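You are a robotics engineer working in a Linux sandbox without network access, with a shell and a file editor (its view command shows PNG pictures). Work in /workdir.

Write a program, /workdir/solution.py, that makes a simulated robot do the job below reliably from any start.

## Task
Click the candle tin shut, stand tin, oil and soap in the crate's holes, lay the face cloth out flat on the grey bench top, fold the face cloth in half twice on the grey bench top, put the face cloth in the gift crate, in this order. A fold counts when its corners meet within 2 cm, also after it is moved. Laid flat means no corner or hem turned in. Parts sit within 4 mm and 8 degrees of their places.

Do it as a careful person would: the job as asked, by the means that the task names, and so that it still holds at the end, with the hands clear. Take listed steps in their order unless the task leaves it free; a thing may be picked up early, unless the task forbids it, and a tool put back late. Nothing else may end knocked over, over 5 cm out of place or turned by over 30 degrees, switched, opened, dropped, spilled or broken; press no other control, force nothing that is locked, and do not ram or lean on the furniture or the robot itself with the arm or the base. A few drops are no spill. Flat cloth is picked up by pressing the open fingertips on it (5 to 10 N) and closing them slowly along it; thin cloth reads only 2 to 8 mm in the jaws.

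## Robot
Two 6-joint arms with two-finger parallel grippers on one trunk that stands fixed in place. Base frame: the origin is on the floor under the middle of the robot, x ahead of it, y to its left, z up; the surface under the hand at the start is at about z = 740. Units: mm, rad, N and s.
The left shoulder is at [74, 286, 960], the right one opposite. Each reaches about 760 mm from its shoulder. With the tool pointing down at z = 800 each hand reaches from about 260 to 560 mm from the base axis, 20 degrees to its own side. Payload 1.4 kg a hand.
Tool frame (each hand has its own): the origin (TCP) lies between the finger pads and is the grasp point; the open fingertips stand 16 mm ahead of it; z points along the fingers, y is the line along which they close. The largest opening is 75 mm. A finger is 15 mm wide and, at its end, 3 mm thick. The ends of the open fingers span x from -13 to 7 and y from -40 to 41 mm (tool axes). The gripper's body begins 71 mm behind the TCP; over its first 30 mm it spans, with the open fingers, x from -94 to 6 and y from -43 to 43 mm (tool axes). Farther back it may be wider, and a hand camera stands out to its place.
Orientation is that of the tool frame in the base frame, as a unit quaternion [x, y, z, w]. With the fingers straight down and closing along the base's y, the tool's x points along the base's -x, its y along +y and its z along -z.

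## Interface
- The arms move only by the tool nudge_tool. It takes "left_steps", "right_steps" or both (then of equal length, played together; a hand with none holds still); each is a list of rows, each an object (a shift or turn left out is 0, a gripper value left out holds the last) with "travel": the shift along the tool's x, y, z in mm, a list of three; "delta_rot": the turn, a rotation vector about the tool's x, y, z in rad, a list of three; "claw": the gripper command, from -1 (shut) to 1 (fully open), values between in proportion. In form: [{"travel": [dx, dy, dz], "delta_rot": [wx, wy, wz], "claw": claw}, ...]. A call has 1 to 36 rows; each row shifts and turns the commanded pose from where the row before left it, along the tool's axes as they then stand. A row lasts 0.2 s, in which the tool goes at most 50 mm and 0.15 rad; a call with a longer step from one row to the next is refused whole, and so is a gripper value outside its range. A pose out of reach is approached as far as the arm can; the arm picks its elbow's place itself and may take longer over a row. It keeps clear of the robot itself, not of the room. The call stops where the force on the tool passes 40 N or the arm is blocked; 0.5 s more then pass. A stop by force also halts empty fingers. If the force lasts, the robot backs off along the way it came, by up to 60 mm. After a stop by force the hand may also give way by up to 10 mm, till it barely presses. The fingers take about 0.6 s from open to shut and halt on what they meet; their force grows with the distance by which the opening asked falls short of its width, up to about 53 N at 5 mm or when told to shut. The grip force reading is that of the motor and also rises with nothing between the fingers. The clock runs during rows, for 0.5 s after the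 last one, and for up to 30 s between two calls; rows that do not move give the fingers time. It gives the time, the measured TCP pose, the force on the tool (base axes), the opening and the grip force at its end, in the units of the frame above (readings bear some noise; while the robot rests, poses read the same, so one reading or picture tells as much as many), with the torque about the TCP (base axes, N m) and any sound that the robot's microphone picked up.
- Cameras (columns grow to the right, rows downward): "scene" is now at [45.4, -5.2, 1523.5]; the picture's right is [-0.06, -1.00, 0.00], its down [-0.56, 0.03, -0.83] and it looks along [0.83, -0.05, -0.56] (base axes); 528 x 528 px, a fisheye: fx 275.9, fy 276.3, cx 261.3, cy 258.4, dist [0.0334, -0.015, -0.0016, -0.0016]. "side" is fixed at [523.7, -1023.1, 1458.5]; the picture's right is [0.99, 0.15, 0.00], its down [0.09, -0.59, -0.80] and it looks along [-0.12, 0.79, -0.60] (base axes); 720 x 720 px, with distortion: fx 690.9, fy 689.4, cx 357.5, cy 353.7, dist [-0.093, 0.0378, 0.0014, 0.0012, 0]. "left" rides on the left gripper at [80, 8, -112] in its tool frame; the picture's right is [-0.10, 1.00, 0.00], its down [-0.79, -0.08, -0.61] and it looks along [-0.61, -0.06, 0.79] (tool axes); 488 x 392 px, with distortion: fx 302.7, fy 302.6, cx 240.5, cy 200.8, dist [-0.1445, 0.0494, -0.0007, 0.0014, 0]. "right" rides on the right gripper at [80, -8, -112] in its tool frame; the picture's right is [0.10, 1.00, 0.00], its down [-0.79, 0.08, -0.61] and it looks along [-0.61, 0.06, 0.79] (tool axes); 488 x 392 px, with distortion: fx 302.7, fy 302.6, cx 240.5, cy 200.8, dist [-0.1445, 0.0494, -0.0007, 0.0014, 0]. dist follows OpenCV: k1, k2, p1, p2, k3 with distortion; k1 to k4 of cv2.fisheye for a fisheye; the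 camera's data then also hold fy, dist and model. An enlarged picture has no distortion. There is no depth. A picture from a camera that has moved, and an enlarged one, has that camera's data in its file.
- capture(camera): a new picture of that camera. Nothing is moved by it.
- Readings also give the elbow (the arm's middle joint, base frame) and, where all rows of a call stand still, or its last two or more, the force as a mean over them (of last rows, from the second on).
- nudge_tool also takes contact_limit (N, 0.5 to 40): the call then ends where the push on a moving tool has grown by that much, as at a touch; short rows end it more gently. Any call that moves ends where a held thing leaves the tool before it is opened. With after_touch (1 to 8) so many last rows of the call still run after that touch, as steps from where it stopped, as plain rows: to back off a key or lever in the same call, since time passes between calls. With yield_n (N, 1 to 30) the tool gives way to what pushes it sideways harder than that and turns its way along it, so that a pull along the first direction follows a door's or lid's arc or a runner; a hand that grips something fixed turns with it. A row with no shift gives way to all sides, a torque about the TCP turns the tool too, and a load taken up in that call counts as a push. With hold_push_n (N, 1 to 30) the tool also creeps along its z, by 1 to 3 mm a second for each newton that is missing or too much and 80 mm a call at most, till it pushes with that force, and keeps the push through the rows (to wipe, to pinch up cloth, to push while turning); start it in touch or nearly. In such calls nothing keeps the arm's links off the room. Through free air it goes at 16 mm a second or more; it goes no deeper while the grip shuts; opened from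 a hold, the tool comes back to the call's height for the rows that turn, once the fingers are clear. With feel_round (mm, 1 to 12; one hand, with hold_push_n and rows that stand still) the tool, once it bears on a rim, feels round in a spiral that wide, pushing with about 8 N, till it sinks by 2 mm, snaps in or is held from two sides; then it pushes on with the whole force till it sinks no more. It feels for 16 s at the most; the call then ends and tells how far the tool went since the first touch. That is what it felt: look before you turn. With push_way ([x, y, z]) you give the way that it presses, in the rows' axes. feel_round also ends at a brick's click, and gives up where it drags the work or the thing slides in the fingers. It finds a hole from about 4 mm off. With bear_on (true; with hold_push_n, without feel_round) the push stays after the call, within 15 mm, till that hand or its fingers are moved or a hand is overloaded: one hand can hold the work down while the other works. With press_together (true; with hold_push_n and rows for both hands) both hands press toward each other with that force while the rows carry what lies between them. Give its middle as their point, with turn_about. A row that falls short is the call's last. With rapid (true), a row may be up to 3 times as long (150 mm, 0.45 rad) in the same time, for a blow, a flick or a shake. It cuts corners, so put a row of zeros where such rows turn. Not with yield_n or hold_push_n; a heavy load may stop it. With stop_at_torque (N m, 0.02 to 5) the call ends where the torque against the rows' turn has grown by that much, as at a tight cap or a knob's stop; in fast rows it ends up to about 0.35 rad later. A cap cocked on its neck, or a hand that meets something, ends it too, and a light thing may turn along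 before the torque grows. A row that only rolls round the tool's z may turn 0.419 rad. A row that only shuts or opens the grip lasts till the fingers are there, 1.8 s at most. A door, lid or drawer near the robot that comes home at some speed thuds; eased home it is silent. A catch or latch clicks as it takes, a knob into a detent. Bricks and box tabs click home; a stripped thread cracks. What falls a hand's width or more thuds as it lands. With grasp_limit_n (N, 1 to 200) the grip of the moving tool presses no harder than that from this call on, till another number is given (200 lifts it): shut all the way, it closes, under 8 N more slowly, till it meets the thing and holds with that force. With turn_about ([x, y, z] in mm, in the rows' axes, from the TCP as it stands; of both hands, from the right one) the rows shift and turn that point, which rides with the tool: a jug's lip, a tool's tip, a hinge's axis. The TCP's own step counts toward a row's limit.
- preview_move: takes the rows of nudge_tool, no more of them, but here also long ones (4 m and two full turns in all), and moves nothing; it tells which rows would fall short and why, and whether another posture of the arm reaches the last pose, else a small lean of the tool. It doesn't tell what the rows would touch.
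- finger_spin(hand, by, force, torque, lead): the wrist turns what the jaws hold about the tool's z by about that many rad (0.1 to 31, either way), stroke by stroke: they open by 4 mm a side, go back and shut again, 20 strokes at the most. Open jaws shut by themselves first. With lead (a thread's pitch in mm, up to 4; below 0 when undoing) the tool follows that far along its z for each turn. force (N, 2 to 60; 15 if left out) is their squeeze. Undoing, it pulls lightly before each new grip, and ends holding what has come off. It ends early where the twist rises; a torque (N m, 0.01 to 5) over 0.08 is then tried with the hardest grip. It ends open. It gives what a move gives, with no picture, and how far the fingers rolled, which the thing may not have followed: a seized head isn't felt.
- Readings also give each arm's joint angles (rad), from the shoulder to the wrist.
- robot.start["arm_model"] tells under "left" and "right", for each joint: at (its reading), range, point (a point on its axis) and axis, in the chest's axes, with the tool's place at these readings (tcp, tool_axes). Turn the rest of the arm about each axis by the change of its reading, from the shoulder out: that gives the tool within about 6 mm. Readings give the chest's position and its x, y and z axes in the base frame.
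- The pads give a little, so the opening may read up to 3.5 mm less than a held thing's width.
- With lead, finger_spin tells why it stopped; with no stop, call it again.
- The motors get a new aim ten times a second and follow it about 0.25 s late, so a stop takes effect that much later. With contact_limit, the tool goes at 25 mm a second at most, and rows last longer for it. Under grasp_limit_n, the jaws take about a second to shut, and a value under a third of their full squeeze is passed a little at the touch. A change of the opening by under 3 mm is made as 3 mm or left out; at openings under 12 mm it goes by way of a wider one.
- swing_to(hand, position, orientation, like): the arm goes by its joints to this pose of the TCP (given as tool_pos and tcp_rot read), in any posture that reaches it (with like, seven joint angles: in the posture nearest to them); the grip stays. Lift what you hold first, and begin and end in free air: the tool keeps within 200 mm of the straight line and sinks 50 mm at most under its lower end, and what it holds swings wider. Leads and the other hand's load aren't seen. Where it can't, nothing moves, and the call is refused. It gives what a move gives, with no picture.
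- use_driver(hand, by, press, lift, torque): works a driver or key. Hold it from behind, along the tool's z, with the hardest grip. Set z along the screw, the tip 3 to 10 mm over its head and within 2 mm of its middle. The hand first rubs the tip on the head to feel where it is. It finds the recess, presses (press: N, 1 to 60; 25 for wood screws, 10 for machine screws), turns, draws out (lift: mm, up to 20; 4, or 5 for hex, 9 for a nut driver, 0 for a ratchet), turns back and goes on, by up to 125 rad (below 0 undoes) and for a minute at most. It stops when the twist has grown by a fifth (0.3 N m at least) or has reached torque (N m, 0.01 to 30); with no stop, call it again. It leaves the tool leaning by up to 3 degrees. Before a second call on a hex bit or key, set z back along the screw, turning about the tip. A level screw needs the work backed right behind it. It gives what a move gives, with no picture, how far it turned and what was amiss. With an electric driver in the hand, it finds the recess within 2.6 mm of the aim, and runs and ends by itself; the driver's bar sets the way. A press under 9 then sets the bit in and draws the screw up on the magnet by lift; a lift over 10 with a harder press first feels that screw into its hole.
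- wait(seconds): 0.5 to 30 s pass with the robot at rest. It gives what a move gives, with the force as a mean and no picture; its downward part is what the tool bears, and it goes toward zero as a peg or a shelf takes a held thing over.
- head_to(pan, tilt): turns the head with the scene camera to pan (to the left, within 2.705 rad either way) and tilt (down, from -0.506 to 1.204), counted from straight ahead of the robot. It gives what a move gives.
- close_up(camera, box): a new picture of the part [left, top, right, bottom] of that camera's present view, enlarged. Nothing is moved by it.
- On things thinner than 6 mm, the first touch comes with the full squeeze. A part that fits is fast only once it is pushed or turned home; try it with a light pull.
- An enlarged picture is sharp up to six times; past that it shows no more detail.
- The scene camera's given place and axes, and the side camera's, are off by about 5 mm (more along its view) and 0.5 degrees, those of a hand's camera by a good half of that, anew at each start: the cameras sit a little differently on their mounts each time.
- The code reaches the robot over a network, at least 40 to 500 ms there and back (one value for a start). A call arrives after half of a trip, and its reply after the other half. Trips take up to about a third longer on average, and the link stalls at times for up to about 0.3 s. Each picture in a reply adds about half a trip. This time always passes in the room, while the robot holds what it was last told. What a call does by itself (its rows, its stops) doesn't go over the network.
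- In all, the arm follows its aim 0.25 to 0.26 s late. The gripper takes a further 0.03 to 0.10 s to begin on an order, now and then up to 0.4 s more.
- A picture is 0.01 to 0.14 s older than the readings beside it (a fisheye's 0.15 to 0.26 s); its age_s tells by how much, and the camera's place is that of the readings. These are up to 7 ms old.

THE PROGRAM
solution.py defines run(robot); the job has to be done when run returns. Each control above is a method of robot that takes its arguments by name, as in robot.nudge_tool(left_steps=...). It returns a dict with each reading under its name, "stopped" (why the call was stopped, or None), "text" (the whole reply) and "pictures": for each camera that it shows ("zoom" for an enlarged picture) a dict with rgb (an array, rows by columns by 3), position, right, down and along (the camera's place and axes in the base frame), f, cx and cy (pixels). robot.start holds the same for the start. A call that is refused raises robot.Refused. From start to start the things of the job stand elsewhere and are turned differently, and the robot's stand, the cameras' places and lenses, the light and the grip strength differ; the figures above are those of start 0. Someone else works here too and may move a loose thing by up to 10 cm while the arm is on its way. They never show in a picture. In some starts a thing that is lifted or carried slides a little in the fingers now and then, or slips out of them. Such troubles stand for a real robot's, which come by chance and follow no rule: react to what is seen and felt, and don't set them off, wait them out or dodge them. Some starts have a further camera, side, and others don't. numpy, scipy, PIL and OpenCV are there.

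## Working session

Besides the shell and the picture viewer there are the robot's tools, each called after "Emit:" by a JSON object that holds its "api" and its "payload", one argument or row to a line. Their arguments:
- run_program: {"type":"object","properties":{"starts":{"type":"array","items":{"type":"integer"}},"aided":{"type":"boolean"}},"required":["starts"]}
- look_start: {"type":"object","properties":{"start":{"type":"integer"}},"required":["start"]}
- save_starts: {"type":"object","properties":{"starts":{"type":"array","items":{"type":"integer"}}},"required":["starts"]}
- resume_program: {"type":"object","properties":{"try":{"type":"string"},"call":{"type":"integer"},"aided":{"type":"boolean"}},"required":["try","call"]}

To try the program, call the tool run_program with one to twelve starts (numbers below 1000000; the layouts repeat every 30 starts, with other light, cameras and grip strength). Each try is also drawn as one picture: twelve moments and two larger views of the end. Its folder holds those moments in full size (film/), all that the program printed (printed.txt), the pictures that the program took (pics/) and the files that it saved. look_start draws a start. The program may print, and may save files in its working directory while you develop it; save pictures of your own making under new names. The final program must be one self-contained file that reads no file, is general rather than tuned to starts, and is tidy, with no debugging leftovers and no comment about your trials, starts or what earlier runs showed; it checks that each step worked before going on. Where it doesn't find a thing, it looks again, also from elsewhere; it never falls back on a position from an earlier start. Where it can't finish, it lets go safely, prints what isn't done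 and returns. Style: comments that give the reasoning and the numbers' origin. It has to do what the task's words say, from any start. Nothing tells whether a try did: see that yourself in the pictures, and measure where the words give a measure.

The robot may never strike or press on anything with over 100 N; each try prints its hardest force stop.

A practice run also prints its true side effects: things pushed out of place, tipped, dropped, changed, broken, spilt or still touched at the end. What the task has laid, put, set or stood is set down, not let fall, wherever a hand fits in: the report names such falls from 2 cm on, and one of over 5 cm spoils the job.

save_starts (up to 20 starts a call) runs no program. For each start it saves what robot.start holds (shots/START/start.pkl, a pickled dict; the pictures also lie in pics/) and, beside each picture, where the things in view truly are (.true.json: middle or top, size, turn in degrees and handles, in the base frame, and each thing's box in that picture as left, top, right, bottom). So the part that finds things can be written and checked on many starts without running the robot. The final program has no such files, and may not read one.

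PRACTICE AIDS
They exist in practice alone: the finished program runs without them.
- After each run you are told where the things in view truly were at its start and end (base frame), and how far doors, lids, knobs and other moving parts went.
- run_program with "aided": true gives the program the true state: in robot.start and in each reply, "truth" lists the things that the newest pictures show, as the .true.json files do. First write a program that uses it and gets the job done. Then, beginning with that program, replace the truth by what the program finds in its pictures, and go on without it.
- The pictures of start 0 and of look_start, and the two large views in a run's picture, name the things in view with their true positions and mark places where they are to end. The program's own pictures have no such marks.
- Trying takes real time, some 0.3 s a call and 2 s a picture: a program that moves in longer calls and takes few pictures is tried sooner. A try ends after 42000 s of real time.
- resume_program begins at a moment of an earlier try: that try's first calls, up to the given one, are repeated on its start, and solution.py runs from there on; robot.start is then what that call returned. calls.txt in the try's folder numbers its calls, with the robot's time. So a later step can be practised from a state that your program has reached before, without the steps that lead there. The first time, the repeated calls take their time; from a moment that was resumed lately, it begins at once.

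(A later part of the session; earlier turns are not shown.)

View /workdir/dev/m1.png

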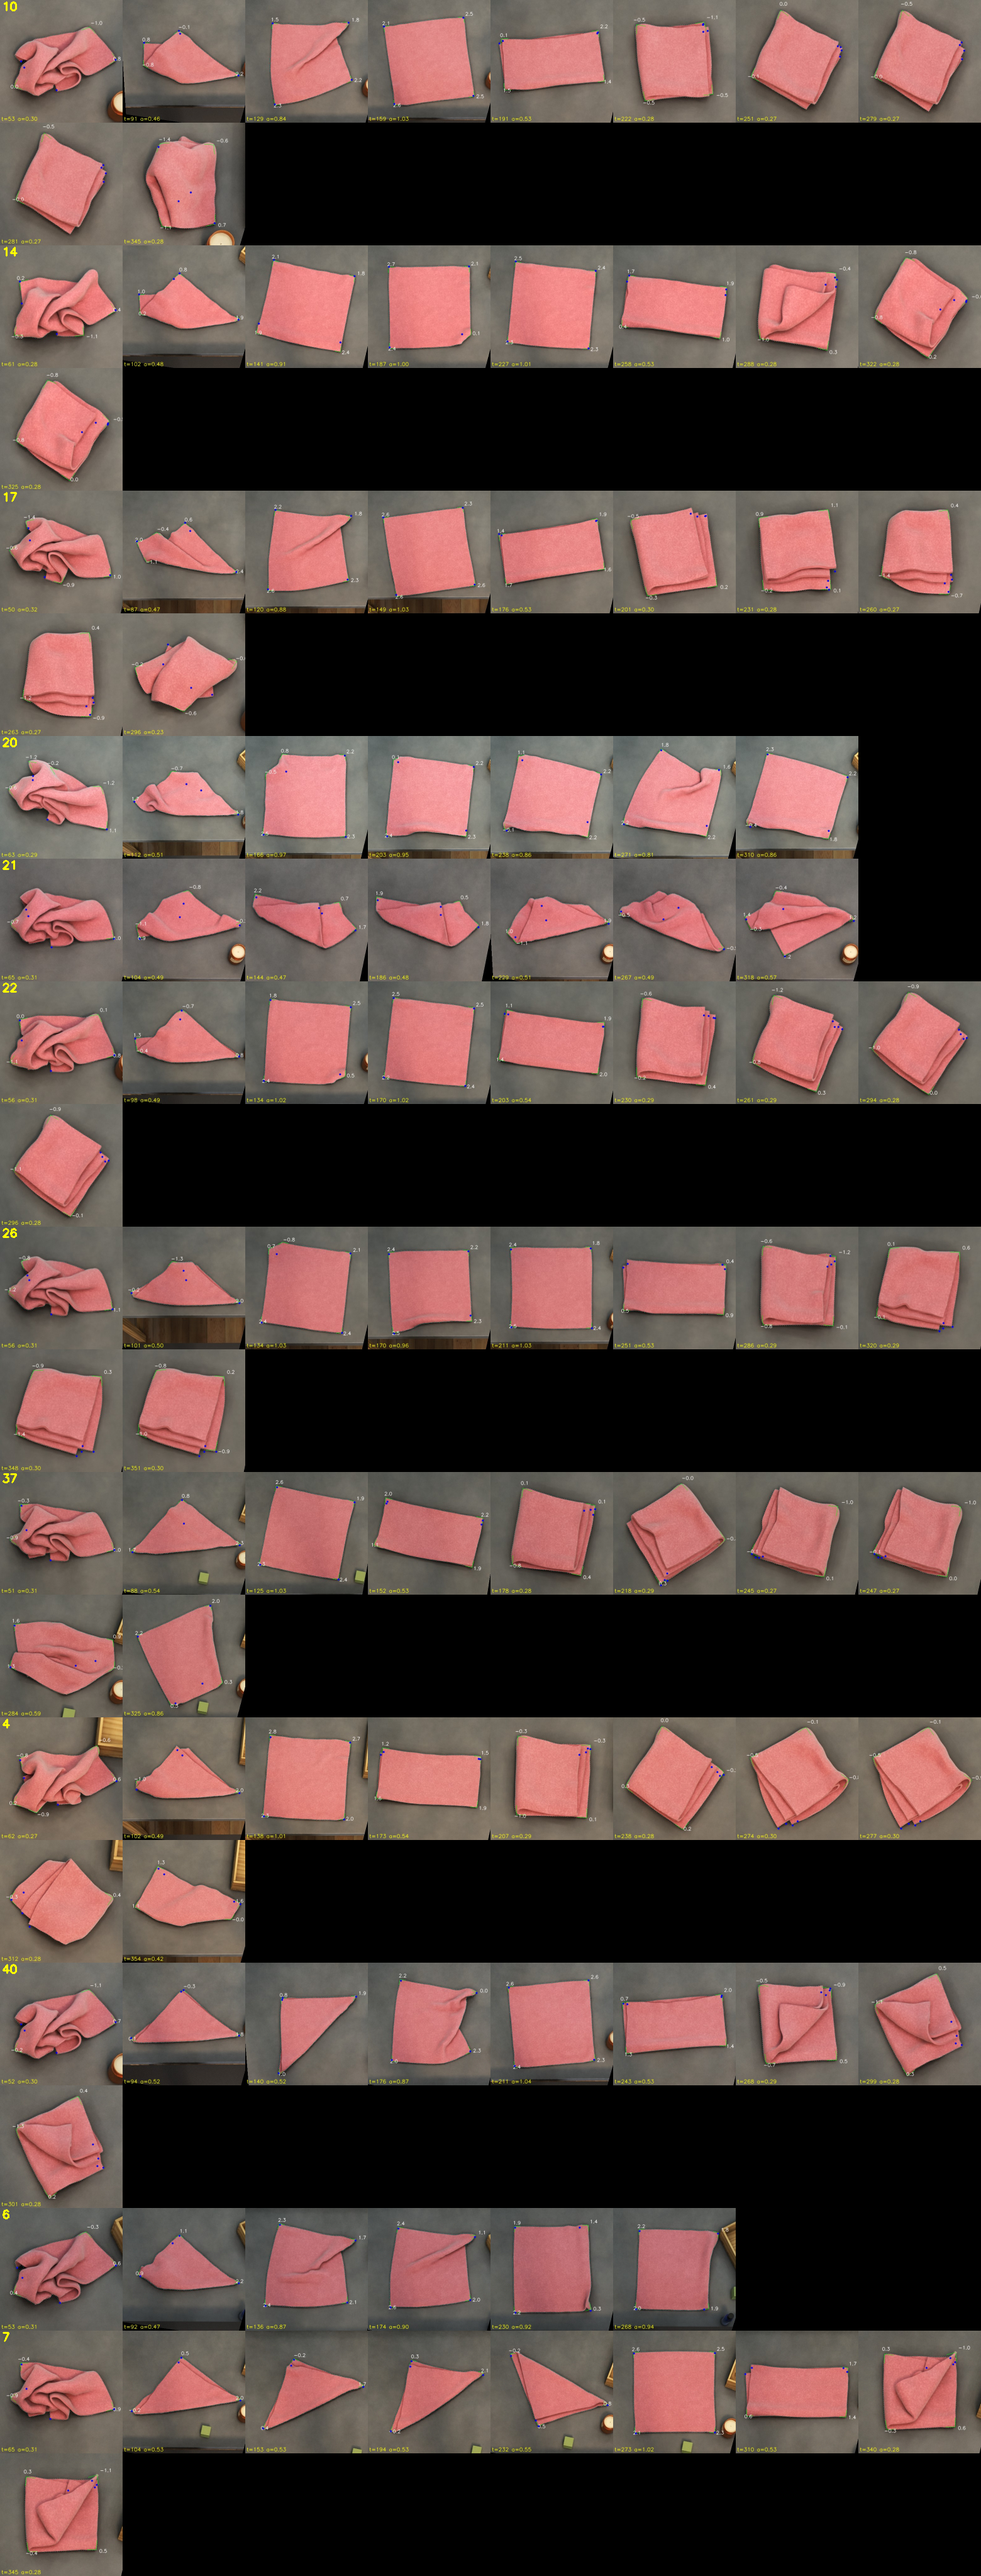

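```bash
cd /workdir && cat src/60_cloth_moves.py src/65_cloth_work.py
```

```text
# ------------------------------------------------------ carrying the cloth
# Most work on the cloth is one kind of move: pinch it, lift it, and draw it down onto a site.
# The pinches ride in a frame whose x points from them to the cloth's body.

# Its place in that frame, at the start and once the cloth hangs, the hand's possible orientations
# in it (each with a cost), and the opening to begin with: 30 mm gathers one layer, 60 mm all.
Pinch = namedtuple("Pinch", "at spread grips opening")
Hold = namedtuple("Hold", "pinch R")
HOVER = 75.0
GRIPPED = 1.2                       # empty jaws read under 1 mm, cloth 2 mm or more
QUARTER = np.pi / 2


def closing_along(line, cost=0.0):
    return [(tool(line + QUARTER), cost), (tool(line - QUARTER), cost)]


def fingertips(T):
    return T[..., :3, 3] + FINGERTIP * T[..., :3, 2]


def reaching(arm, tips, R, free=1.0, swing=0.0, step=0.04):
    """Poses with the fingertips at `tips`, swung outward from the orientation R as the reach needs
    (else by `swing`), and their cost, which is infinite out of reach. Unless `free`, the jaws stay level."""
    hinge, jaws = at_height(heading(bearing(tips - arm_base(arm.side)) - np.pi / 2), 0), R[..., 1]
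    level = jaws * (jaws * hinge).sum(-1, keepdims=True)
    swings = np.arange(-0.32, 1.3, step)
    R = rotmat(unit(level + np.asarray(free)[..., None] * (hinge - level))[..., None, :] * swings[:, None]) @ R[..., None, :, :]
    T = pose(tips[..., None, :] - FINGERTIP * R[..., 2] + 6 * abs(R[..., 2:, 0]) * UP, R)      # the tip is 12 mm wide
    lowest = apply(T, [(100, 0, -105), (-94, 45, -56), (-94, -45, -56)])[..., 2].min(-1)     # camera and body
    cost = np.where((arm.slack(T) > 0.1) & (lowest > TABLE + 18), abs(swings - np.asarray(swing)[..., None]), np.inf)
    return np.take_along_axis(T, cost.argmin(-1)[..., None, None, None], -3)[..., 0, :, :], cost.min(-1)


def stations(frame, rows):
    """Poses from rows of x, height, yaw and the angle by which the fingers point towards +x."""
    x, height, yaw, over = np.array([tuple(row) + (0, 0)[:4 - len(row)] for row in rows], float).T
    return frame[..., None, :, :] @ pose(np.c_[x, 0 * x, height], turn(2, yaw) @ turn(1, -over))


def holding(arm, frames, at, R, free=1.0, swing=0.0, step=0.04):
    """The poses and costs of a hand that rides in the frames."""
    tips = (frames @ np.concatenate([at_height(at, 0), np.ones(np.shape(at)[:-1] + (1,))], -1)[..., None])[..., :3, 0]
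    swing = swing * np.minimum((tips[..., 2] - TABLE) / 250, 1)
    return reaching(arm, tips, frames[..., :3, :3] @ R, free, swing, step)


def downward(arms):
    """Straight down in the tools' axes, as a way to push. Two hands share one."""
    return unit(-sum(arm.T[2, :3] for arm in arms)).tolist()


def free_sites(rig, footprint, run, count=900):
    """Frames on the bench in which the points of `footprint` lie on it, clear of its edges, of
    the things and of the robot's shoulder plate, which would hide them. `run` are points that the
    hanging cloth passes."""
    rng, n = np.random.default_rng(2), 40000
    sites = rig.bench @ pose(at_height(rng.uniform(-BENCH, BENCH, (n, 2)), 0), turn(2, rng.uniform(-np.pi, np.pi, n)))
    sites = sites[np.min([norm(sites[:, :2, 3] - arm_base(side)[:2]) for side in (1, -1)], 0) < 720]
    for points, edge in ((footprint, 14), (run, -25)):
        sites = sites[(BENCH - abs(apply(inv(rig.bench) @ sites, at_height(points, 0))[..., :2])).min((1, 2)) > edge]
    for points, plate in ((footprint, 45), (run, 25)):
        spots = apply(sites, at_height(np.vstack([points, along_loop(np.array(points, float), 30)[0]]), 10))
        sites = sites[((distance(spots + 120 * UP, OWN_BODY) > plate)
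                       & (distance(spots, rig.things() + [rig.wall()]) > 22)).all(-1)]
    return sites[:count]


class Carry:
    """A planned move of the cloth: which hand holds where, and the poses that it goes through."""

    def __init__(self, rig, holds, start, lift, site, lay, swing=0.0, creep=0.0):
        keys = np.concatenate([stations(start, [(0, 8)] + lift), stations(site, lay)])
        pieces = [between(A, B, int(rows_needed(A, B, 22)) + 1) for A, B in zip(keys, keys[1:])]
        self.frames, self.top = np.concatenate(pieces), sum(map(len, pieces[:len(lift) + 1]))
        self.rig, self.holds, self.start, self.site, self.creep = rig, holds, start, site, creep
        progress = np.clip(np.arange(len(self.frames)) / self.top, 0, 1)[:, None]
        free = np.maximum.accumulate(np.clip((self.frames[:, 2, 3] - TABLE - 15) / 60, 0, 1))
        self.tracks, self.down, self.feasible = {}, {}, True
        for arm, (pinch, R) in holds.items():
            at = pinch.at + progress ** 3 * np.subtract(pinch.spread, pinch.at)
            self.tracks[arm], cost = holding(arm, self.frames, at, R, free, swing)
            # Hands that lean towards each other come in from their own sides.
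            at = np.subtract(pinch.at, (creep * pinch.opening / 2, 0)) - np.outer([40, 15, 0], R[:2, 2])
            self.down[arm], reach = holding(arm, stations(start, [(0, HOVER), (0, 35), (0, 0)]), at, R,
                                            np.array([1, 0.3, 0]))
            self.feasible &= np.isfinite(cost.sum() + reach.sum())

    def clear(self):
        """Whether the arms keep clear of everything but the bench."""
        rig = self.rig
        ways = {arm: np.concatenate([self.down[arm], self.tracks[arm][::2], self.tracks[arm][-1:]]) for arm in self.holds}
        for arm, way in ways.items():
            other, solids = rig.other(arm), rig.things() + [rig.wall()]
            beside = ways.get(other, np.broadcast_to(other.rest, way.shape))
            for part, opening in ((slice(3), self.holds[arm].pinch.opening), (slice(3, None), 36.0)):
                if rig.room(arm, way[part], opening, beside[part], solids).min() < 7:
                    return False
        return True

    def pinch(self):
        """Presses the open fingertips on the cloth and closes them along it, as the task says.
        A miss is tried again, a little wider and firmer."""
        rig, arms = self.rig, list(self.holds)
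        for attempt in range(3):
            opening = min(self.holds[arms[0]].pinch.opening + 5 * attempt, WIDE_OPEN)
            push = dict(hold_push_n=(8 if opening < 50 else 9) + attempt)
            rig.move({arm: [self.down[arm][1], shifted(self.down[arm][2], UP * (5 + opening / 7))] for arm in arms},
                     16, opening)
            trace(rig, "down")  #D
            settle = 5
            for _ in range(4):      # cloth that slips under a fingertip may end the call early
                width = max(arm.opening for arm in arms)
                widths = np.r_[np.arange(width - 5, 8, -5), 0]
                closed = np.r_[np.zeros(settle), width - widths, width]
                tracks = {arm: shifted(arm.T, np.outer(self.creep * closed / 2, self.start[:3, 0])) for arm in arms}
                if not rig.play(tracks, [None] * settle + [claw_for(w) for w in widths], push_way=downward(arms), **push):
                    break
                settle = 0
            for arm in arms:  #D
                log("pinch", attempt, opening, arm.name, fmt(arm.T), "off", fingertips(arm.T) - fingertips(self.down[arm][2]), "w", arm.opening, arm.force)  #D
            arms = [arm for arm in arms if arm.opening < GRIPPED]
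            if not arms:
                return
            rig.move({arm: shifted(arm.T, UP * 15) for arm in arms}, 10)
        raise Trouble("the cloth could not be pinched")

    def follow(self, first, last):
        """Goes along a part of the tracks; after a stop, on from the nearest pose. Cloth that one
        hand loses early is put back, so that it keeps its shape."""
        for _ in range(4):
            stopped = self.rig.move({arm: track[first:last] for arm, track in self.tracks.items()}, 30)
            first += np.argmin(sum(norm(track[first:last, :3, 3] - arm.T[:3, 3]) for arm, track in self.tracks.items()))
            lost = [arm.opening < GRIPPED for arm in self.holds]
            if any(lost) and first < self.top:
                self.rig.move({arm: track[first::-1] for arm, track in self.tracks.items()}, 30)
            if all(lost) or any(lost) and first < self.top:
                raise Trouble("the cloth slipped out")
            if not stopped:
                return
        raise Trouble("the cloth could not be carried on")

    def let_go(self, drift=(0, 0, 0), opening=36.0):
        """Opens the fingers while they drift on, apart and up, which draws out what the pinches had gathered."""
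        rig, tracks = self.rig, {}
        for arm in self.holds:
            outward = unit(arm.T[:3, 3] - rig.other(arm).T[:3, 3]) * (1, 1, 0) * (len(self.holds) - 1)
            by = np.array(drift) @ [self.site[:3, 0], outward, UP] + UP * abs(arm.T[2, 1]) * opening / 2
            keys = [arm.T]
            for tips in fingertips(arm.T) + np.array([by, by + 20 * UP, by + HOVER * UP + 20 * outward]):
                T, cost = reaching(arm, tips, keys[-1][:3, :3])
                keys.append(shifted(T, tips - fingertips(T)) if cost < 0.35 else keys[-1])
            tracks[arm] = np.concatenate([between(A, B, n) for A, B, n in zip(keys, keys[1:], (6, 3, 4))])
        rig.play(tracks, [claw_for(w) for w in np.linspace(max(arm.opening for arm in tracks) + 5, opening, 5)])

    def run(self, drift=(0, 0, 0), opening=36.0):
        self.rig.travel({arm: down[0] for arm, down in self.down.items()}, max(h.pinch.opening for h in self.holds.values()))
        try:
            self.pinch()
            trace(self.rig, "pinched")  #D
            self.follow(0, 5)       # a poor pinch fails on the first centimetres
            self.follow(5, len(self.frames))
            trace(self.rig, "laid")  #D
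        finally:
            self.let_go(drift, opening)


def plan_carry(rig, start, pinches, lift, sites, costs, lay, swing=0.0, creep=0.0):
    """The cheapest clear Carry, or None. `lift` is its way up from the frame `start`, `lay` its way
    down onto one of the sites, each of which has a cost of its own."""
    near, far = stations(start, [(0, 0), lift[-1]]), stations(sites, [lay[0], lay[-1]])
    plans = []
    for arms in permutations(rig.arms, len(pinches)):
        choices = []
        for arm, pinch in zip(arms, pinches):
            options = []
            for R, penalty in pinch.grips:
                first = holding(arm, near, pinch.at, R, np.array([0, 1]), swing)[1]
                if np.isfinite(first.sum()):
                    last = holding(arm, far, pinch.spread, R, 1.0, swing, 0.16)[1]
                    options.append((Hold(pinch, R), penalty + first[0] + last @ (0.3, 1)))
            choices.append(options)
        for chosen in product(*choices):
            total = costs + sum(cost for _, cost in chosen)
            if len(arms) == 2:      # the left hand stays on the left, or nearly
                left = np.sign(arms[0].side * pinches[0].at[1])
                across = np.minimum(left * sites[:, 1, 1], left * start[1, 1])
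                total = total + np.where(across < -0.35, np.inf, np.maximum(-across, 0))
            best = np.argsort(total)[:np.isfinite(total).sum()]
            plans += [(total[i], dict(zip(arms, [hold for hold, _ in chosen])), sites[i])
                      for i in best[[k * k for k in range(10) if k * k < len(best)]]]
    for total, holds, site in sorted(plans, key=lambda plan: plan[0])[:60]:
        carry = Carry(rig, holds, start, lift, site, lay, swing, creep)
        if carry.feasible and carry.clear():
            carry.cost = total
            return carry


def cheapest(plans):
    return min(filter(None, plans), key=lambda carry: carry.cost, default=None)


def stroke(rig, spot, by, level, push=2.5):
    """Slides the top layer, which lies `level` above the bench, with the tips of the shut fingers."""
    tips = at_height([spot, spot, spot + by, spot + by], TABLE + level + np.array([55, 3, 3, 55]))
    plans = []
    for arm, swerve in product(rig.arms, np.arange(-1.6, 1.7, 0.4)):
        way, cost = reaching(arm, tips, tool(bearing(tips[0] - arm_base(arm.side)) + swerve))
        if np.isfinite(cost.sum()) and rig.room(arm, way, 0.0, rig.other(arm).rest, rig.things() + [rig.wall()]).min() > 4:
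            plans.append((cost[1] + 0.1 * abs(swerve) + norm(arm.T[:3, 3] - tips[0]) / 3000, arm, way))
    if not plans:
        raise Trouble("no hand can stroke the cloth there")
    _, arm, way = min(plans, key=lambda plan: plan[0])
    rig.travel({arm: way[0]}, 0.0)
    rig.move({arm: way[1]}, 16)
    end = shifted(arm.T, at_height(by, 0))
    track = np.concatenate([[arm.T] * 4, between(arm.T, end, int(norm(by) / 4) + 2), [end]])
    rig.play({arm: track}, hold_push_n=push, push_way=downward([arm]))
    log("stroke", arm.name, "by", by, "went", fingertips(arm.T) - tips[1], arm.force)  #D
    rig.move({arm: [shifted(arm.T, UP * 15), way[3]]}, 15)


# ---------------------------------------------------- laying the cloth flat
SQUARE = [(-15, -150), (285, -150), (285, 150), (-15, 150)]        # the flat cloth, from its held hem


def pair_costs(rig, frames, free):
    """What it costs the two hands to hold a hem that runs through each frame."""
    return sum(np.min([holding(arm, frames, (0, 132 * arm.side), R, free, 0.0, 0.08)[1] for R, _ in closing_along(0)], 0)
               for arm in rig.arms)


def flat_sites(rig):
    """Places for the flat cloth, and their costs: those of folding it there, away from the robot."""
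    sites = free_sites(rig, SQUARE, [(350, -150), (350, 150)], 3000)
    frames = np.array([sites @ pose([135, 0, 0], turn(2, k * QUARTER)) for k in range(4)])
    frames = frames[np.argmax(frames[..., 0, 0], 0), np.arange(len(sites))]
    costs = pair_costs(rig, frames @ pose([-125, 0, 0]), 0.0) + 3 * pair_costs(rig, frames @ pose([115, 0, 0]), 1.0)
    costs += 2 * (1 - frames[:, 0, 0]) + norm(frames[:, :2, 3] - (400, 0)) / 300
    best = np.argsort(costs)[:min(np.isfinite(costs).sum(), 700)]
    if not len(best):
        raise Trouble("there is no room on the bench for the cloth within both hands' reach")
    return sites[best], costs[best]


def corner_spot(corner, hem, reach):
    """Where to pinch a corner, next to its edge `hem`, with fingertips that stand within `reach`."""
    inward = np.array([-hem[1], hem[0]]) * (1 if hem is corner.first else -1)
    if corner.angle < 1.1:          # a narrow tip is simply taken between the fingers
        return corner.xy + (reach + 8) * hem + 12 * inward
    return corner.xy + reach * (hem / np.tan(min(corner.angle, 2.0) / 2) + inward)


def hem_pairs(outline):
    """Pairs of corners with what may be a hem between them, each with its merit. One of them may
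    be turned under: that still opens the cloth far enough to show a better hem."""
    pairs = []
    for a, b in permutations(outline.corners, 2):
        length, edge = norm(b.xy - a.xy), outline.edge(a.index, b.index)
        bow = abs(cross2(edge - a.xy, unit(b.xy - a.xy))).max()
        if CLOTH - 90 < length < CLOTH + 15 and bow < 38:
            merit = np.clip(sorted((a.merit, b.merit)), -1, 2.5) @ (0.6, 0.4)
            pairs.append((merit - bow / 25 - max(CLOTH - 15 - length, 0) / 50, a, b))
    return pairs


def plan_hem_lay(rig, outline, a, b, sites, costs, across=0.2):
    """Both hands take a hem by its corners, let the cloth hang and draw it out over the bench."""
    opening = 38.0 if outline.area > 0.8 * CLOTH ** 2 else 33.0
    spots = [corner_spot(a, a.first, opening / 2 + 5), corner_spot(b, b.second, opening / 2 + 5)]
    start = standing(np.mean(spots, 0), bearing(spots[1] - spots[0]) + QUARTER)
    half = norm(spots[1] - spots[0]) / 2
    # The ridge that a pinch raises takes some cloth; wrinkles in the hem give some back.
    wide = half - 8 + np.clip((CLOTH - norm(b.xy - a.xy)) / 2, 0, 6)
    grips = closing_along(0) + closing_along(QUARTER, across)       # it buckles badly on the bias
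    pinches = [Pinch((0, side * half), (0, side * wide), grips, opening) for side in (1, -1)]
    # The hands travel farther than they sink, so that the cloth is drawn taut behind them.
    lay = [(325, 330), (320, 285), (265, 240), (185, 160), (110, 82), (55, 30), (22, 10), (0, 2)]
    return plan_carry(rig, start, pinches, [(5, 40), (60, 180), (90, 320)],
                      sites, costs + 0.5 * (sites[:, 0, 0] > 0), lay, 0.6)


def plan_corner_lay(rig, corner, home, askew):
    """One hand lets the cloth hang from a corner. Drawn out sideways from there it lies doubled
    along its diagonal, as a triangle with two hems free."""
    inward = unit(corner.first + corner.second)
    start = standing(corner.xy + 29 * inward, bearing(inward))
    grips = closing_along(QUARTER, askew) + closing_along(QUARTER / 2, 0.5) + closing_along(-QUARTER / 2, 0.5)
    plans = []
    for side in (1, -1):        # the side of the track on which the triangle's apex comes to lie
        sites = free_sites(rig, [(-20, 0), (255, 125 * side), (385, -135 * side)], [(440, -70), (440, 70)], 3000)
        costs = norm(apply(sites, [(200, 0, 0)])[:, 0, :2] - home) / 100 + 1 - side * sites[:, :2, 1] @ unit(home)
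        best, yaw = np.argsort(costs)[:200], -side * QUARTER
        lay = [(420, 410, yaw), (420, 350, yaw), (330, 220, yaw), (220, 110, 0.9 * yaw), (100, 35, 0.7 * yaw), (0, 8, 0.5 * yaw)]
        plans.append(plan_carry(rig, start, [Pinch((0, 0), (0, 0), grips, 36.0)],
                                [(5, 40), (60, 200), (100, 400)], sites[best], costs[best], lay))
    return cheapest(plans)


def smooth_corners(rig, outline):
    """Strokes the ends of the shortest hem apart, where pinches have left it wrinkled."""
    k = np.argmin(outline.sides)
    points = np.roll(outline.rim[outline.quad], -k, 0)
    for corner, other, beyond in (points[[0, 1, 3]], points[[1, 0, 2]]):
        out = unit(corner - other)
        stroke(rig, corner - 14 * out + 12 * unit(beyond - corner), out * ((CLOTH - outline.sides[k]) / 2 + 4), LAYER)


def lay_flat(rig, rng):
    """Lays the cloth out again and again until it is seen to lie flat: by a hem if one shows, else
    by a corner. A little chance in the choice keeps it from repeating a move that leads nowhere."""
    sites, costs = flat_sites(rig)
    home, last, stuck, area = apply(sites[0], (135, 0, 0))[:2], np.zeros(2), 0, 0.0
    smoothed = missed = False
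    for _ in range(16):
        outline = look_at_cloth(rig)
        if outline.lies_flat():
            return outline
        budget()  #D
        smoothed = not smoothed and outline.lies_flat(40)
        stuck = stuck + 1 if abs(outline.area - area) < 0.08 * CLOTH ** 2 else 0
        area, carry = outline.area, None
        try:
            if smoothed:
                smooth_corners(rig, outline)
                continue
            pairs = [(merit + rng.normal(0, 0.1 + 0.2 * min(stuck, 2)), a, b) for merit, a, b in hem_pairs(outline)]
            for merit, a, b in sorted(pairs, key=lambda pair: -pair[0])[:4]:
                if carry is None and merit > -1.3 and (stuck < 2 or area > 0.8 * CLOTH ** 2):
                    carry = plan_hem_lay(rig, outline, a, b, sites, costs)
                    log("hem", a.xy, b.xy, merit, bool(carry))  #D
            # Hung from any point, the cloth's lowest point is a real corner: so the far end comes next.
            for corner in sorted(outline.corners, key=lambda c: rng.normal(0, 0.2) - c.merit + 2 * (norm(c.xy - last) < 60))[:5]:
                if carry is None:
                    carry, stuck = plan_corner_lay(rig, corner, home, 1.0 * missed), 0
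                    log("corner", corner.xy, corner.merit, bool(carry))  #D
            if carry is None:
                break
            log_carry(carry)  #D
            carry.run((0, 14, 0))
            last, missed = carry.site[:2, 3], False
        except Trouble as trouble:
            log("trouble", trouble)  #D
            missed = not missed
    raise Trouble("the cloth would not lie flat")


# -------------------------------------------------------- folding the cloth

def middle_of(edge):
    return edge[np.argmin(abs(norm(edge - edge[0]) - norm(edge - edge[-1])))]


def tilted_along(line):
    """Grips whose jaws close along a line, at several tilts; the carry keeps the one it begins with."""
    return [(tool(line + way, tilt), 0.4 * abs(tilt)) for way in (QUARTER, -QUARTER) for tilt in (0, 0.25, 0.5, 0.7)]


def plan_flip(rig, edge, goal, pinches, inset, short, level, lean=0.0, creep=0.0, peak=0.4):
    """Lifts an edge over to a goal. Both are frames whose x points along the carry."""
    opening = pinches[0].opening
    start, site = edge @ pose([inset + creep * opening / 2, 0, 0]), goal @ pose([-short, 0, 0])
    span = norm(site[:2, 3] - start[:2, 3])
    lift = [(0.1 * span, 30), (0.28 * span, 0.72 * peak * span), (0.5 * span, peak * span)]
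    lay = [(-0.28 * span, 0.72 * peak * span + level / 2, 0, -lean / 2), (-0.1 * span, level + 25, 0, -lean), (0, level, 0, -lean)]
    return plan_carry(rig, start, pinches, lift, site[None], np.zeros(1), lay, 0.0, creep)


def edge_frame(left, right):
    return standing((left + right) / 2, bearing(left - right) - QUARTER)


def plan_first_fold(rig, corners, aside=0.0, skew=0.0, opening=36.0, inset=13.0, short=30.0, level=18.0, **options):
    """`corners` run anticlockwise from the left end of the hem that is taken."""
    a, b, c, d = corners
    half = norm(a - b) / 2 - 16
    pinches = [Pinch((0, y * half), (0, y * half), tilted_along(0), opening) for y in (1, -1)]
    goal = edge_frame(d, c) @ pose([0, aside, 0], turn(2, skew))
    return plan_flip(rig, edge_frame(a, b), goal, pinches, inset, short, level, **options)


def plan_second_fold(rig, ends, inside=65.0, opening=48.0, inset=18.0, short=40.0, level=30.0, **options):
    """`ends` holds the open corner and the folded one of the end that is taken, then of the other."""
    way, frames = bearing(ends[2] + ends[3] - ends[0] - ends[1]), []
    for corner, folded in (ends[:2], ends[2:]):
        along = unit(folded - corner)
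        frames.append(standing(corner + inside * along, way + wrap(bearing(along) + QUARTER - way, np.pi)))
    return plan_flip(rig, *frames, [Pinch((0, 0), (0, 0), tilted_along(0), opening)], inset, short, level, **options)
```

```bash
cd /workdir; grep "  T f2\|  S \|RES[23]\|ends" runs/024_start{10,17,22,26,37,4}/log.txt | sed 's/runs.024_start//; s/.log.txt//; s/, /,/g' | cut -c1-170
```

```text
10: 193.2 ends [[-290,11],[-300,-142],[0,0],[0,-153]]
10: 193.2   T f2 before [35.9] [[-1,-5,5],[-3,-7,15],[-289,4,15],[-299,-1,3]] [[-676,-401,246]]
10: 198.5   T f2 down [47.8] [[-1,-5,5],[-3,-7,15],[-289,4,15],[-299,-1,3]] [[-279,-58,16]]
10: 207.8   T f2 pinched [7.6] [[-9,-7,4],[-10,-8,15],[-293,-1,8],[-298,-13,3]] [[-270,-49,6]]
10: 212.3   T f2 laid [7.3] [[-15,-2,4],[-17,-5,15],[-90,-16,36],[-104,-33,26]] [[-72,-71,33]]
10: 222.3   T f2 after [44.6] [[-15,-2,4],[-16,-4,11],[-8,-18,14],[-17,-19,23]] [[-671,-407,247]]
10: 222.3 RES2 {'short': 70.0,'inside': 70.0} [[0,0,4],[-1,-2,11],[7,-16,14],[-2,-17,23]] SPREAD 17 sides [159,143,152,144]
10: 223.9   S before [44.6] [[0,0,4],[-1,-2,11],[7,-16,14],[-2,-17,23]] SPREAD 17
10: 230.6   S down [64.5] [[0,0,4],[0,-2,11],[15,-10,14],[7,-15,23]] SPREAD 17
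10: 235.5   S pinched [8.6] [[0,0,4],[0,-2,11],[6,-16,14],[-3,-17,23]] SPREAD 17
10: 242.6   S laid [8.1] [[0,0,4],[9,-18,8],[5,-3,10],[-6,-1,20]] SPREAD 23
10: 251.2   S after [50.2] [[0,0,4],[8,-19,8],[4,-5,10],[-6,-1,19]] SPREAD 23
10: 251.2 RES3 {'inside': 4.0,'opening': 64.0} [[0,0,4],[8,-19,8],[4,-5,10],[-6,-1,19]] SPREAD 23 sides [136,151,152,152]
10: 251.2   S before [50.2] [[0,0,4],[8,-19,8],[4,-5,10],[-6,-1,19]] SPREAD 23
10: 258.2   S down [64.3] [[0,0,4],[8,-18,8],[5,-4,10],[-5,0,19]] SPREAD 23
10: 262.9   S pinched [8.9] [[0,0,4],[8,-19,9],[3,-4,11],[-9,-1,20]] SPREAD 24
10: 270.1   S laid [8.4] [[0,0,5],[15,-32,7],[11,-13,8],[-2,-5,18]] SPREAD 35
10: 278.6   S after [50.0] [[0,0,4],[14,-32,7],[11,-14,8],[-2,-6,17]] SPREAD 35
10: 278.6 RES3 {'inside': 4.0,'opening': 64.0} [[0,0,4],[14,-32,7],[11,-14,8],[-2,-6,17]] SPREAD 35 sides [136,153,156,151]
17: 177.2 ends [[-301,-8],[-300,-159],[0,0],[0,-155]]
17: 177.2   T f2 before [35.8] [[-3,-7,5],[-2,-6,14],[-294,-10,14],[-300,-5,5]] [[-674,-396,242]]
17: 182.4   T f2 down [47.7] [[-3,-7,5],[-2,-6,14],[-294,-10,14],[-300,-5,5]] [[-285,-58,15]]
17: 187.1   T f2 pinched [10.1] [[-9,-6,5],[-8,-5,14],[-277,-6,35],[-299,-8,9]] [[-275,-48,4]]
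17: 191.3   T f2 laid [9.1] [[-12,-4,5],[-11,-3,14],[-67,-4,56],[-98,-9,41]] [[-70,-49,33]]
17: 200.8   T f2 after [43.7] [[-12,-4,5],[-11,-3,11],[-29,-2,17],[-42,6,22]] [[-671,-399,244]]
17: 200.8 RES2 {'short': 70.0,'inside': 50.0} [[0,0,5],[1,1,11],[-17,1,17],[-30,9,22]] SPREAD 32 sides [164,147,155,161]
17: 202.3   S before [43.7] [[0,0,5],[1,1,11],[-17,1,17],[-30,9,22]] SPREAD 32
17: 208.8   S down [51.7] [[0,0,5],[-1,1,11],[1,-17,17],[-5,-31,22]] SPREAD 32
17: 212.4   S pinched [7.7] [[0,0,5],[1,1,11],[-18,2,17],[-30,8,22]] SPREAD 32
17: 221.9   S laid [6.8] [[0,0,8],[5,5,14],[-13,3,26],[-33,18,24]] SPREAD 40
17: 231.4   S after [50.2] [[0,0,8],[5,5,13],[-14,3,26],[-34,18,24]] SPREAD 41
17: 231.4 RES3 {'inside': 4.0,'opening': 52.0} [[0,0,8],[5,5,13],[-14,3,26],[-34,18,24]] SPREAD 41 sides [154,140,168,146]
17: 231.4   S before [50.2] [[0,0,8],[5,5,13],[-14,3,26],[-34,18,24]] SPREAD 41
17: 239.1   S down [64.2] [[0,0,8],[5,5,13],[-14,2,26],[-35,15,24]] SPREAD 41
17: 243.7   S pinched [8.3] [[0,0,3],[4,4,8],[-17,0,16],[-37,16,20]] SPREAD 42
17: 250.7   S laid [7.5] [[0,0,4],[25,-8,3],[8,-17,14],[-10,-3,21]] SPREAD 36
17: 260.4   S after [50.3] [[0,0,4],[26,-6,3],[9,-15,14],[-10,-2,21]] SPREAD 36
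17: 260.4 RES3 {'inside': 14.0,'opening': 64.0} [[0,0,4],[26,-6,3],[9,-15,14],[-10,-2,21]] SPREAD 36 sides [126,147,175,121]
22: 205.3 ends [[-297,0],[-302,-151],[0,0],[0,-155]]
22: 205.3   T f2 before [36.2] [[-3,-13,3],[-1,-13,19],[-291,-12,19],[-301,-12,3]] [[-566,-562,243]]
22: 211.1   T f2 down [48.2] [[-3,-13,3],[-1,-13,19],[-291,-12,19],[-301,-12,3]] [[-283,-69,15]]
22: 215.2   T f2 pinched [8.0] [[-10,-15,3],[-8,-16,19],[-294,-6,24],[-305,-13,3]] [[-277,-59,2]]
22: 219.8   T f2 laid [7.2] [[-15,-11,3],[-13,-12,15],[-74,-10,56],[-100,-22,40]] [[-70,-70,37]]
22: 230.1   T f2 after [44.0] [[-15,-11,3],[-12,-12,9],[-26,-9,14],[-37,-9,25]] [[-563,-566,245]]
22: 230.1 RES2 {'short': 70.0,'inside': 70.0} [[0,0,3],[3,-1,9],[-11,3,14],[-21,2,25]] SPREAD 25 sides [146,149,158,165]
22: 232.1   S before [44.0] [[0,0,3],[3,-1,9],[-11,3,14],[-21,2,25]] SPREAD 25
22: 239.0   S down [64.0] [[0,0,3],[3,0,9],[-12,-1,14],[-21,-4,25]] SPREAD 25
22: 244.8   S pinched [10.4] [[0,0,3],[2,0,9],[-12,4,14],[-22,3,25]] SPREAD 24
22: 252.4   S laid [10.0] [[0,0,3],[16,3,7],[8,2,14],[-9,8,25]] SPREAD 26
22: 261.0   S after [50.0] [[0,0,3],[17,2,7],[7,3,14],[-9,9,25]] SPREAD 26
22: 261.0 RES3 {'inside': 14.0,'opening': 64.0} [[0,0,3],[17,2,7],[7,3,14],[-9,9,25]] SPREAD 26 sides [148,147,159,150]
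22: 261.0   S before [50.0] [[0,0,3],[17,2,7],[7,3,14],[-9,9,25]] SPREAD 26
22: 268.1   S down [64.0] [[0,0,3],[15,7,7],[6,5,14],[-11,6,25]] SPREAD 26
22: 277.4   S pinched [10.6] [[0,0,3],[16,1,8],[6,1,14],[-10,7,25]] SPREAD 26
22: 284.7   S laid [10.4] [[0,0,3],[15,5,6],[13,-4,14],[-7,3,24]] SPREAD 22
22: 293.9   S after [50.4] [[0,0,3],[15,3,6],[11,-3,14],[-9,4,24]] SPREAD 24
22: 293.9 RES3 {'inside': 14.0,'opening': 64.0} [[0,0,3],[15,3,6],[11,-3,14],[-9,4,24]] SPREAD 24 sides [154,148,153,143]
26: 253.2 ends [[-296,3],[-298,-149],[0,0],[0,-148]]
26: 253.2   T f2 before [35.6] [[-10,1,3],[-1,-12,13],[-294,-9,13],[-306,-22,4]] [[-627,-577,247]]
26: 259.1   T f2 down [47.6] [[-10,1,3],[-1,-12,13],[-294,-9,13],[-306,-22,4]] [[-279,-46,16]]
26: 270.0   T f2 pinched [6.0] [[-18,3,3],[-8,-9,12],[-292,2,14],[-300,-13,3]] [[-271,-26,5]]
26: 274.9   T f2 laid [4.2] [[-23,6,3],[-13,-5,12],[-85,-14,47],[-105,-44,27]] [[-71,-50,34]]
26: 285.6   T f2 after [43.6] [[-23,6,3],[-13,-5,11],[-20,-12,15],[-28,-17,21]] [[-626,-580,243]]
26: 285.6 RES2 {'short': 70.0,'inside': 50.0} [[0,0,3],[10,-11,11],[3,-18,15],[-5,-23,21]] SPREAD 24 sides [147,145,155,165]
26: 287.4   S before [43.6] [[0,0,3],[10,-11,11],[3,-18,15],[-5,-23,21]] SPREAD 24
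26: 294.5   S down [63.6] [[0,0,3],[9,12,11],[17,6,15],[24,0,21]] SPREAD 24
26: 300.1   S pinched [8.4] [[0,0,3],[9,-12,11],[2,-19,16],[-9,-24,21]] SPREAD 25
26: 309.7   S laid [7.2] [[0,0,3],[16,-25,9],[8,-19,14],[-4,-21,21]] SPREAD 29
26: 319.8   S after [50.4] [[0,0,3],[16,-25,9],[8,-19,14],[-3,-20,21]] SPREAD 29
26: 319.8 RES3 {'inside': 4.0,'opening': 64.0} [[0,0,3],[16,-25,9],[8,-19,14],[-3,-20,21]] SPREAD 29 sides [160,158,146,146]
26: 319.8   S before [35.8] [[0,0,3],[16,-25,9],[8,-19,14],[-3,-20,21]] SPREAD 29
26: 327.7   S down [52.0] [[0,0,3],[18,-23,9],[10,-18,14],[-2,-21,21]] SPREAD 29
26: 331.8   S pinched [7.6] [[0,0,3],[16,-25,10],[4,-19,14],[-9,-22,21]] SPREAD 30
26: 338.9   S laid [7.2] [[0,0,3],[20,-30,9],[8,-23,14],[-4,-24,21]] SPREAD 36
26: 348.5   S after [50.0] [[0,0,3],[21,-31,9],[8,-24,14],[-4,-26,21]] SPREAD 37
26: 348.5 RES3 {'inside': 14.0,'opening': 52.0} [[0,0,3],[21,-31,9],[8,-24,14],[-4,-26,21]] SPREAD 37 sides [165,158,144,140]
37: 153.4 ends [[-301,-4],[-304,-152],[0,0],[0,-153]]
37: 153.4   T f2 before [36.4] [[1,-20,3],[3,-7,13],[-293,-13,13],[-295,-19,5]] [[-426,-540,244]]
37: 158.8   T f2 down [48.2] [[1,-20,3],[3,-7,13],[-293,-13,13],[-295,-19,5]] [[-285,-54,14]]
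37: 164.1   T f2 pinched [8.4] [[-12,-17,3],[-10,-5,13],[-286,-17,24],[-289,-22,10]] [[-279,-52,4]]
37: 168.8   T f2 laid [6.7] [[-12,-17,3],[-10,-5,13],[-78,-14,59],[-87,-24,42]] [[-69,-50,36]]
37: 178.0   T f2 after [43.7] [[-11,-18,3],[-10,-5,10],[-19,-8,16],[-32,-13,23]] [[-424,-545,249]]
37: 178.0 RES2 {'short': 70.0,'inside': 50.0} [[0,0,3],[1,13,10],[-7,10,16],[-21,5,23]] SPREAD 23 sides [147,150,158,160]
37: 179.7   S before [43.7] [[0,0,3],[1,13,10],[-7,10,16],[-21,5,23]] SPREAD 23
37: 186.2   S down [51.8] [[0,0,3],[-9,-9,10],[-1,-12,16],[12,-18,23]] SPREAD 23
37: 195.3   S pinched [7.8] [[0,0,3],[2,12,10],[-8,7,16],[-26,-4,23]] SPREAD 31
37: 206.6   S laid [7.3] [[0,0,3],[17,2,10],[5,-4,16],[-11,-17,23]] SPREAD 34
37: 217.7   S after [49.6] [[0,0,3],[17,2,9],[5,-4,15],[-6,-14,23]] SPREAD 28
37: 217.7 RES3 {'inside': 14.0,'opening': 52.0} [[0,0,3],[17,2,9],[5,-4,15],[-6,-14,23]] SPREAD 28 sides [147,165,148,146]
37: 217.7   S before [36.4] [[0,0,3],[17,2,9],[5,-4,15],[-6,-14,23]] SPREAD 28
37: 224.8   S down [64.4] [[0,0,3],[10,14,9],[6,1,15],[5,-14,23]] SPREAD 29
37: 229.4   S pinched [8.7] [[0,0,3],[16,2,10],[3,-4,16],[-10,-13,23]] SPREAD 30
37: 236.9   S laid [7.6] [[0,0,3],[17,-3,9],[7,-1,15],[-8,-9,23]] SPREAD 25
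37: 245.1   S after [50.4] [[0,0,3],[17,-3,9],[7,1,15],[-7,-5,23]] SPREAD 24
37: 245.1 RES3 {'inside': 14.0,'opening': 64.0} [[0,0,3],[17,-3,9],[7,1,15],[-7,-5,23]] SPREAD 24 sides [163,147,141,142]
4: 175.4 ends [[-294,4],[-303,-147],[0,0],[0,-152]]
4: 175.4   T f2 before [35.7] [[-4,-7,3],[1,-8,8],[-291,-8,13],[-300,-16,4]] [[-608,-545,243]]
4: 181.7   T f2 down [47.7] [[-4,-7,3],[1,-8,8],[-291,-8,13],[-300,-16,4]] [[-279,-46,16]]
4: 190.7   T f2 pinched [7.7] [[-10,-7,3],[-4,-8,8],[-286,1,27],[-285,-7,11]] [[-272,-27,7]]
4: 196.0   T f2 laid [6.7] [[-17,-2,3],[-12,-3,8],[-82,-14,47],[-84,-24,34]] [[-69,-48,37]]
4: 207.1   T f2 after [43.8] [[-17,-2,3],[-12,-3,8],[-20,-10,17],[-34,-17,25]] [[-602,-548,245]]
4: 207.1 RES2 {'short': 70.0,'inside': 50.0} [[0,0,3],[5,-1,8],[-3,-8,17],[-17,-14,25]] SPREAD 26 sides [147,151,154,165]
4: 209.5   S before [43.8] [[0,0,3],[5,-1,8],[-3,-8,17],[-17,-14,25]] SPREAD 26
4: 216.7   S down [51.8] [[0,0,3],[4,3,8],[2,-9,17],[-5,-22,24]] SPREAD 26
4: 221.1   S pinched [10.6] [[0,0,3],[5,-1,8],[-3,-9,17],[-17,-14,24]] SPREAD 26
4: 229.1   S laid [9.9] [[0,0,3],[5,7,6],[-10,4,15],[-27,3,24]] SPREAD 32
4: 238.3   S after [49.8] [[0,0,3],[5,7,6],[-9,3,16],[-25,3,24]] SPREAD 30
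4: 238.3 RES3 {'inside': 14.0,'opening': 52.0} [[0,0,3],[5,7,6],[-9,3,16],[-25,3,24]] SPREAD 30 sides [153,148,161,150]
4: 238.3   S before [49.8] [[0,0,3],[5,7,6],[-9,3,16],[-25,3,24]] SPREAD 30
4: 246.5   S down [52.6] [[0,0,3],[-8,2,5],[1,-9,16],[7,-25,24]] SPREAD 30
4: 250.7   S pinched [8.5] [[0,0,3],[5,5,6],[-10,2,15],[-26,3,24]] SPREAD 31
4: 262.2   S laid [7.7] [[0,0,3],[30,-7,3],[10,-9,14],[-16,-2,23]] SPREAD 46
4: 273.8   S after [49.9] [[0,0,3],[30,-8,3],[11,-10,15],[-14,-3,22]] SPREAD 44
4: 273.8 RES3 {'inside': 14.0,'opening': 52.0} [[0,0,3],[30,-8,3],[11,-10,15],[-14,-3,22]] SPREAD 44 sides [158,177,148,133]
```

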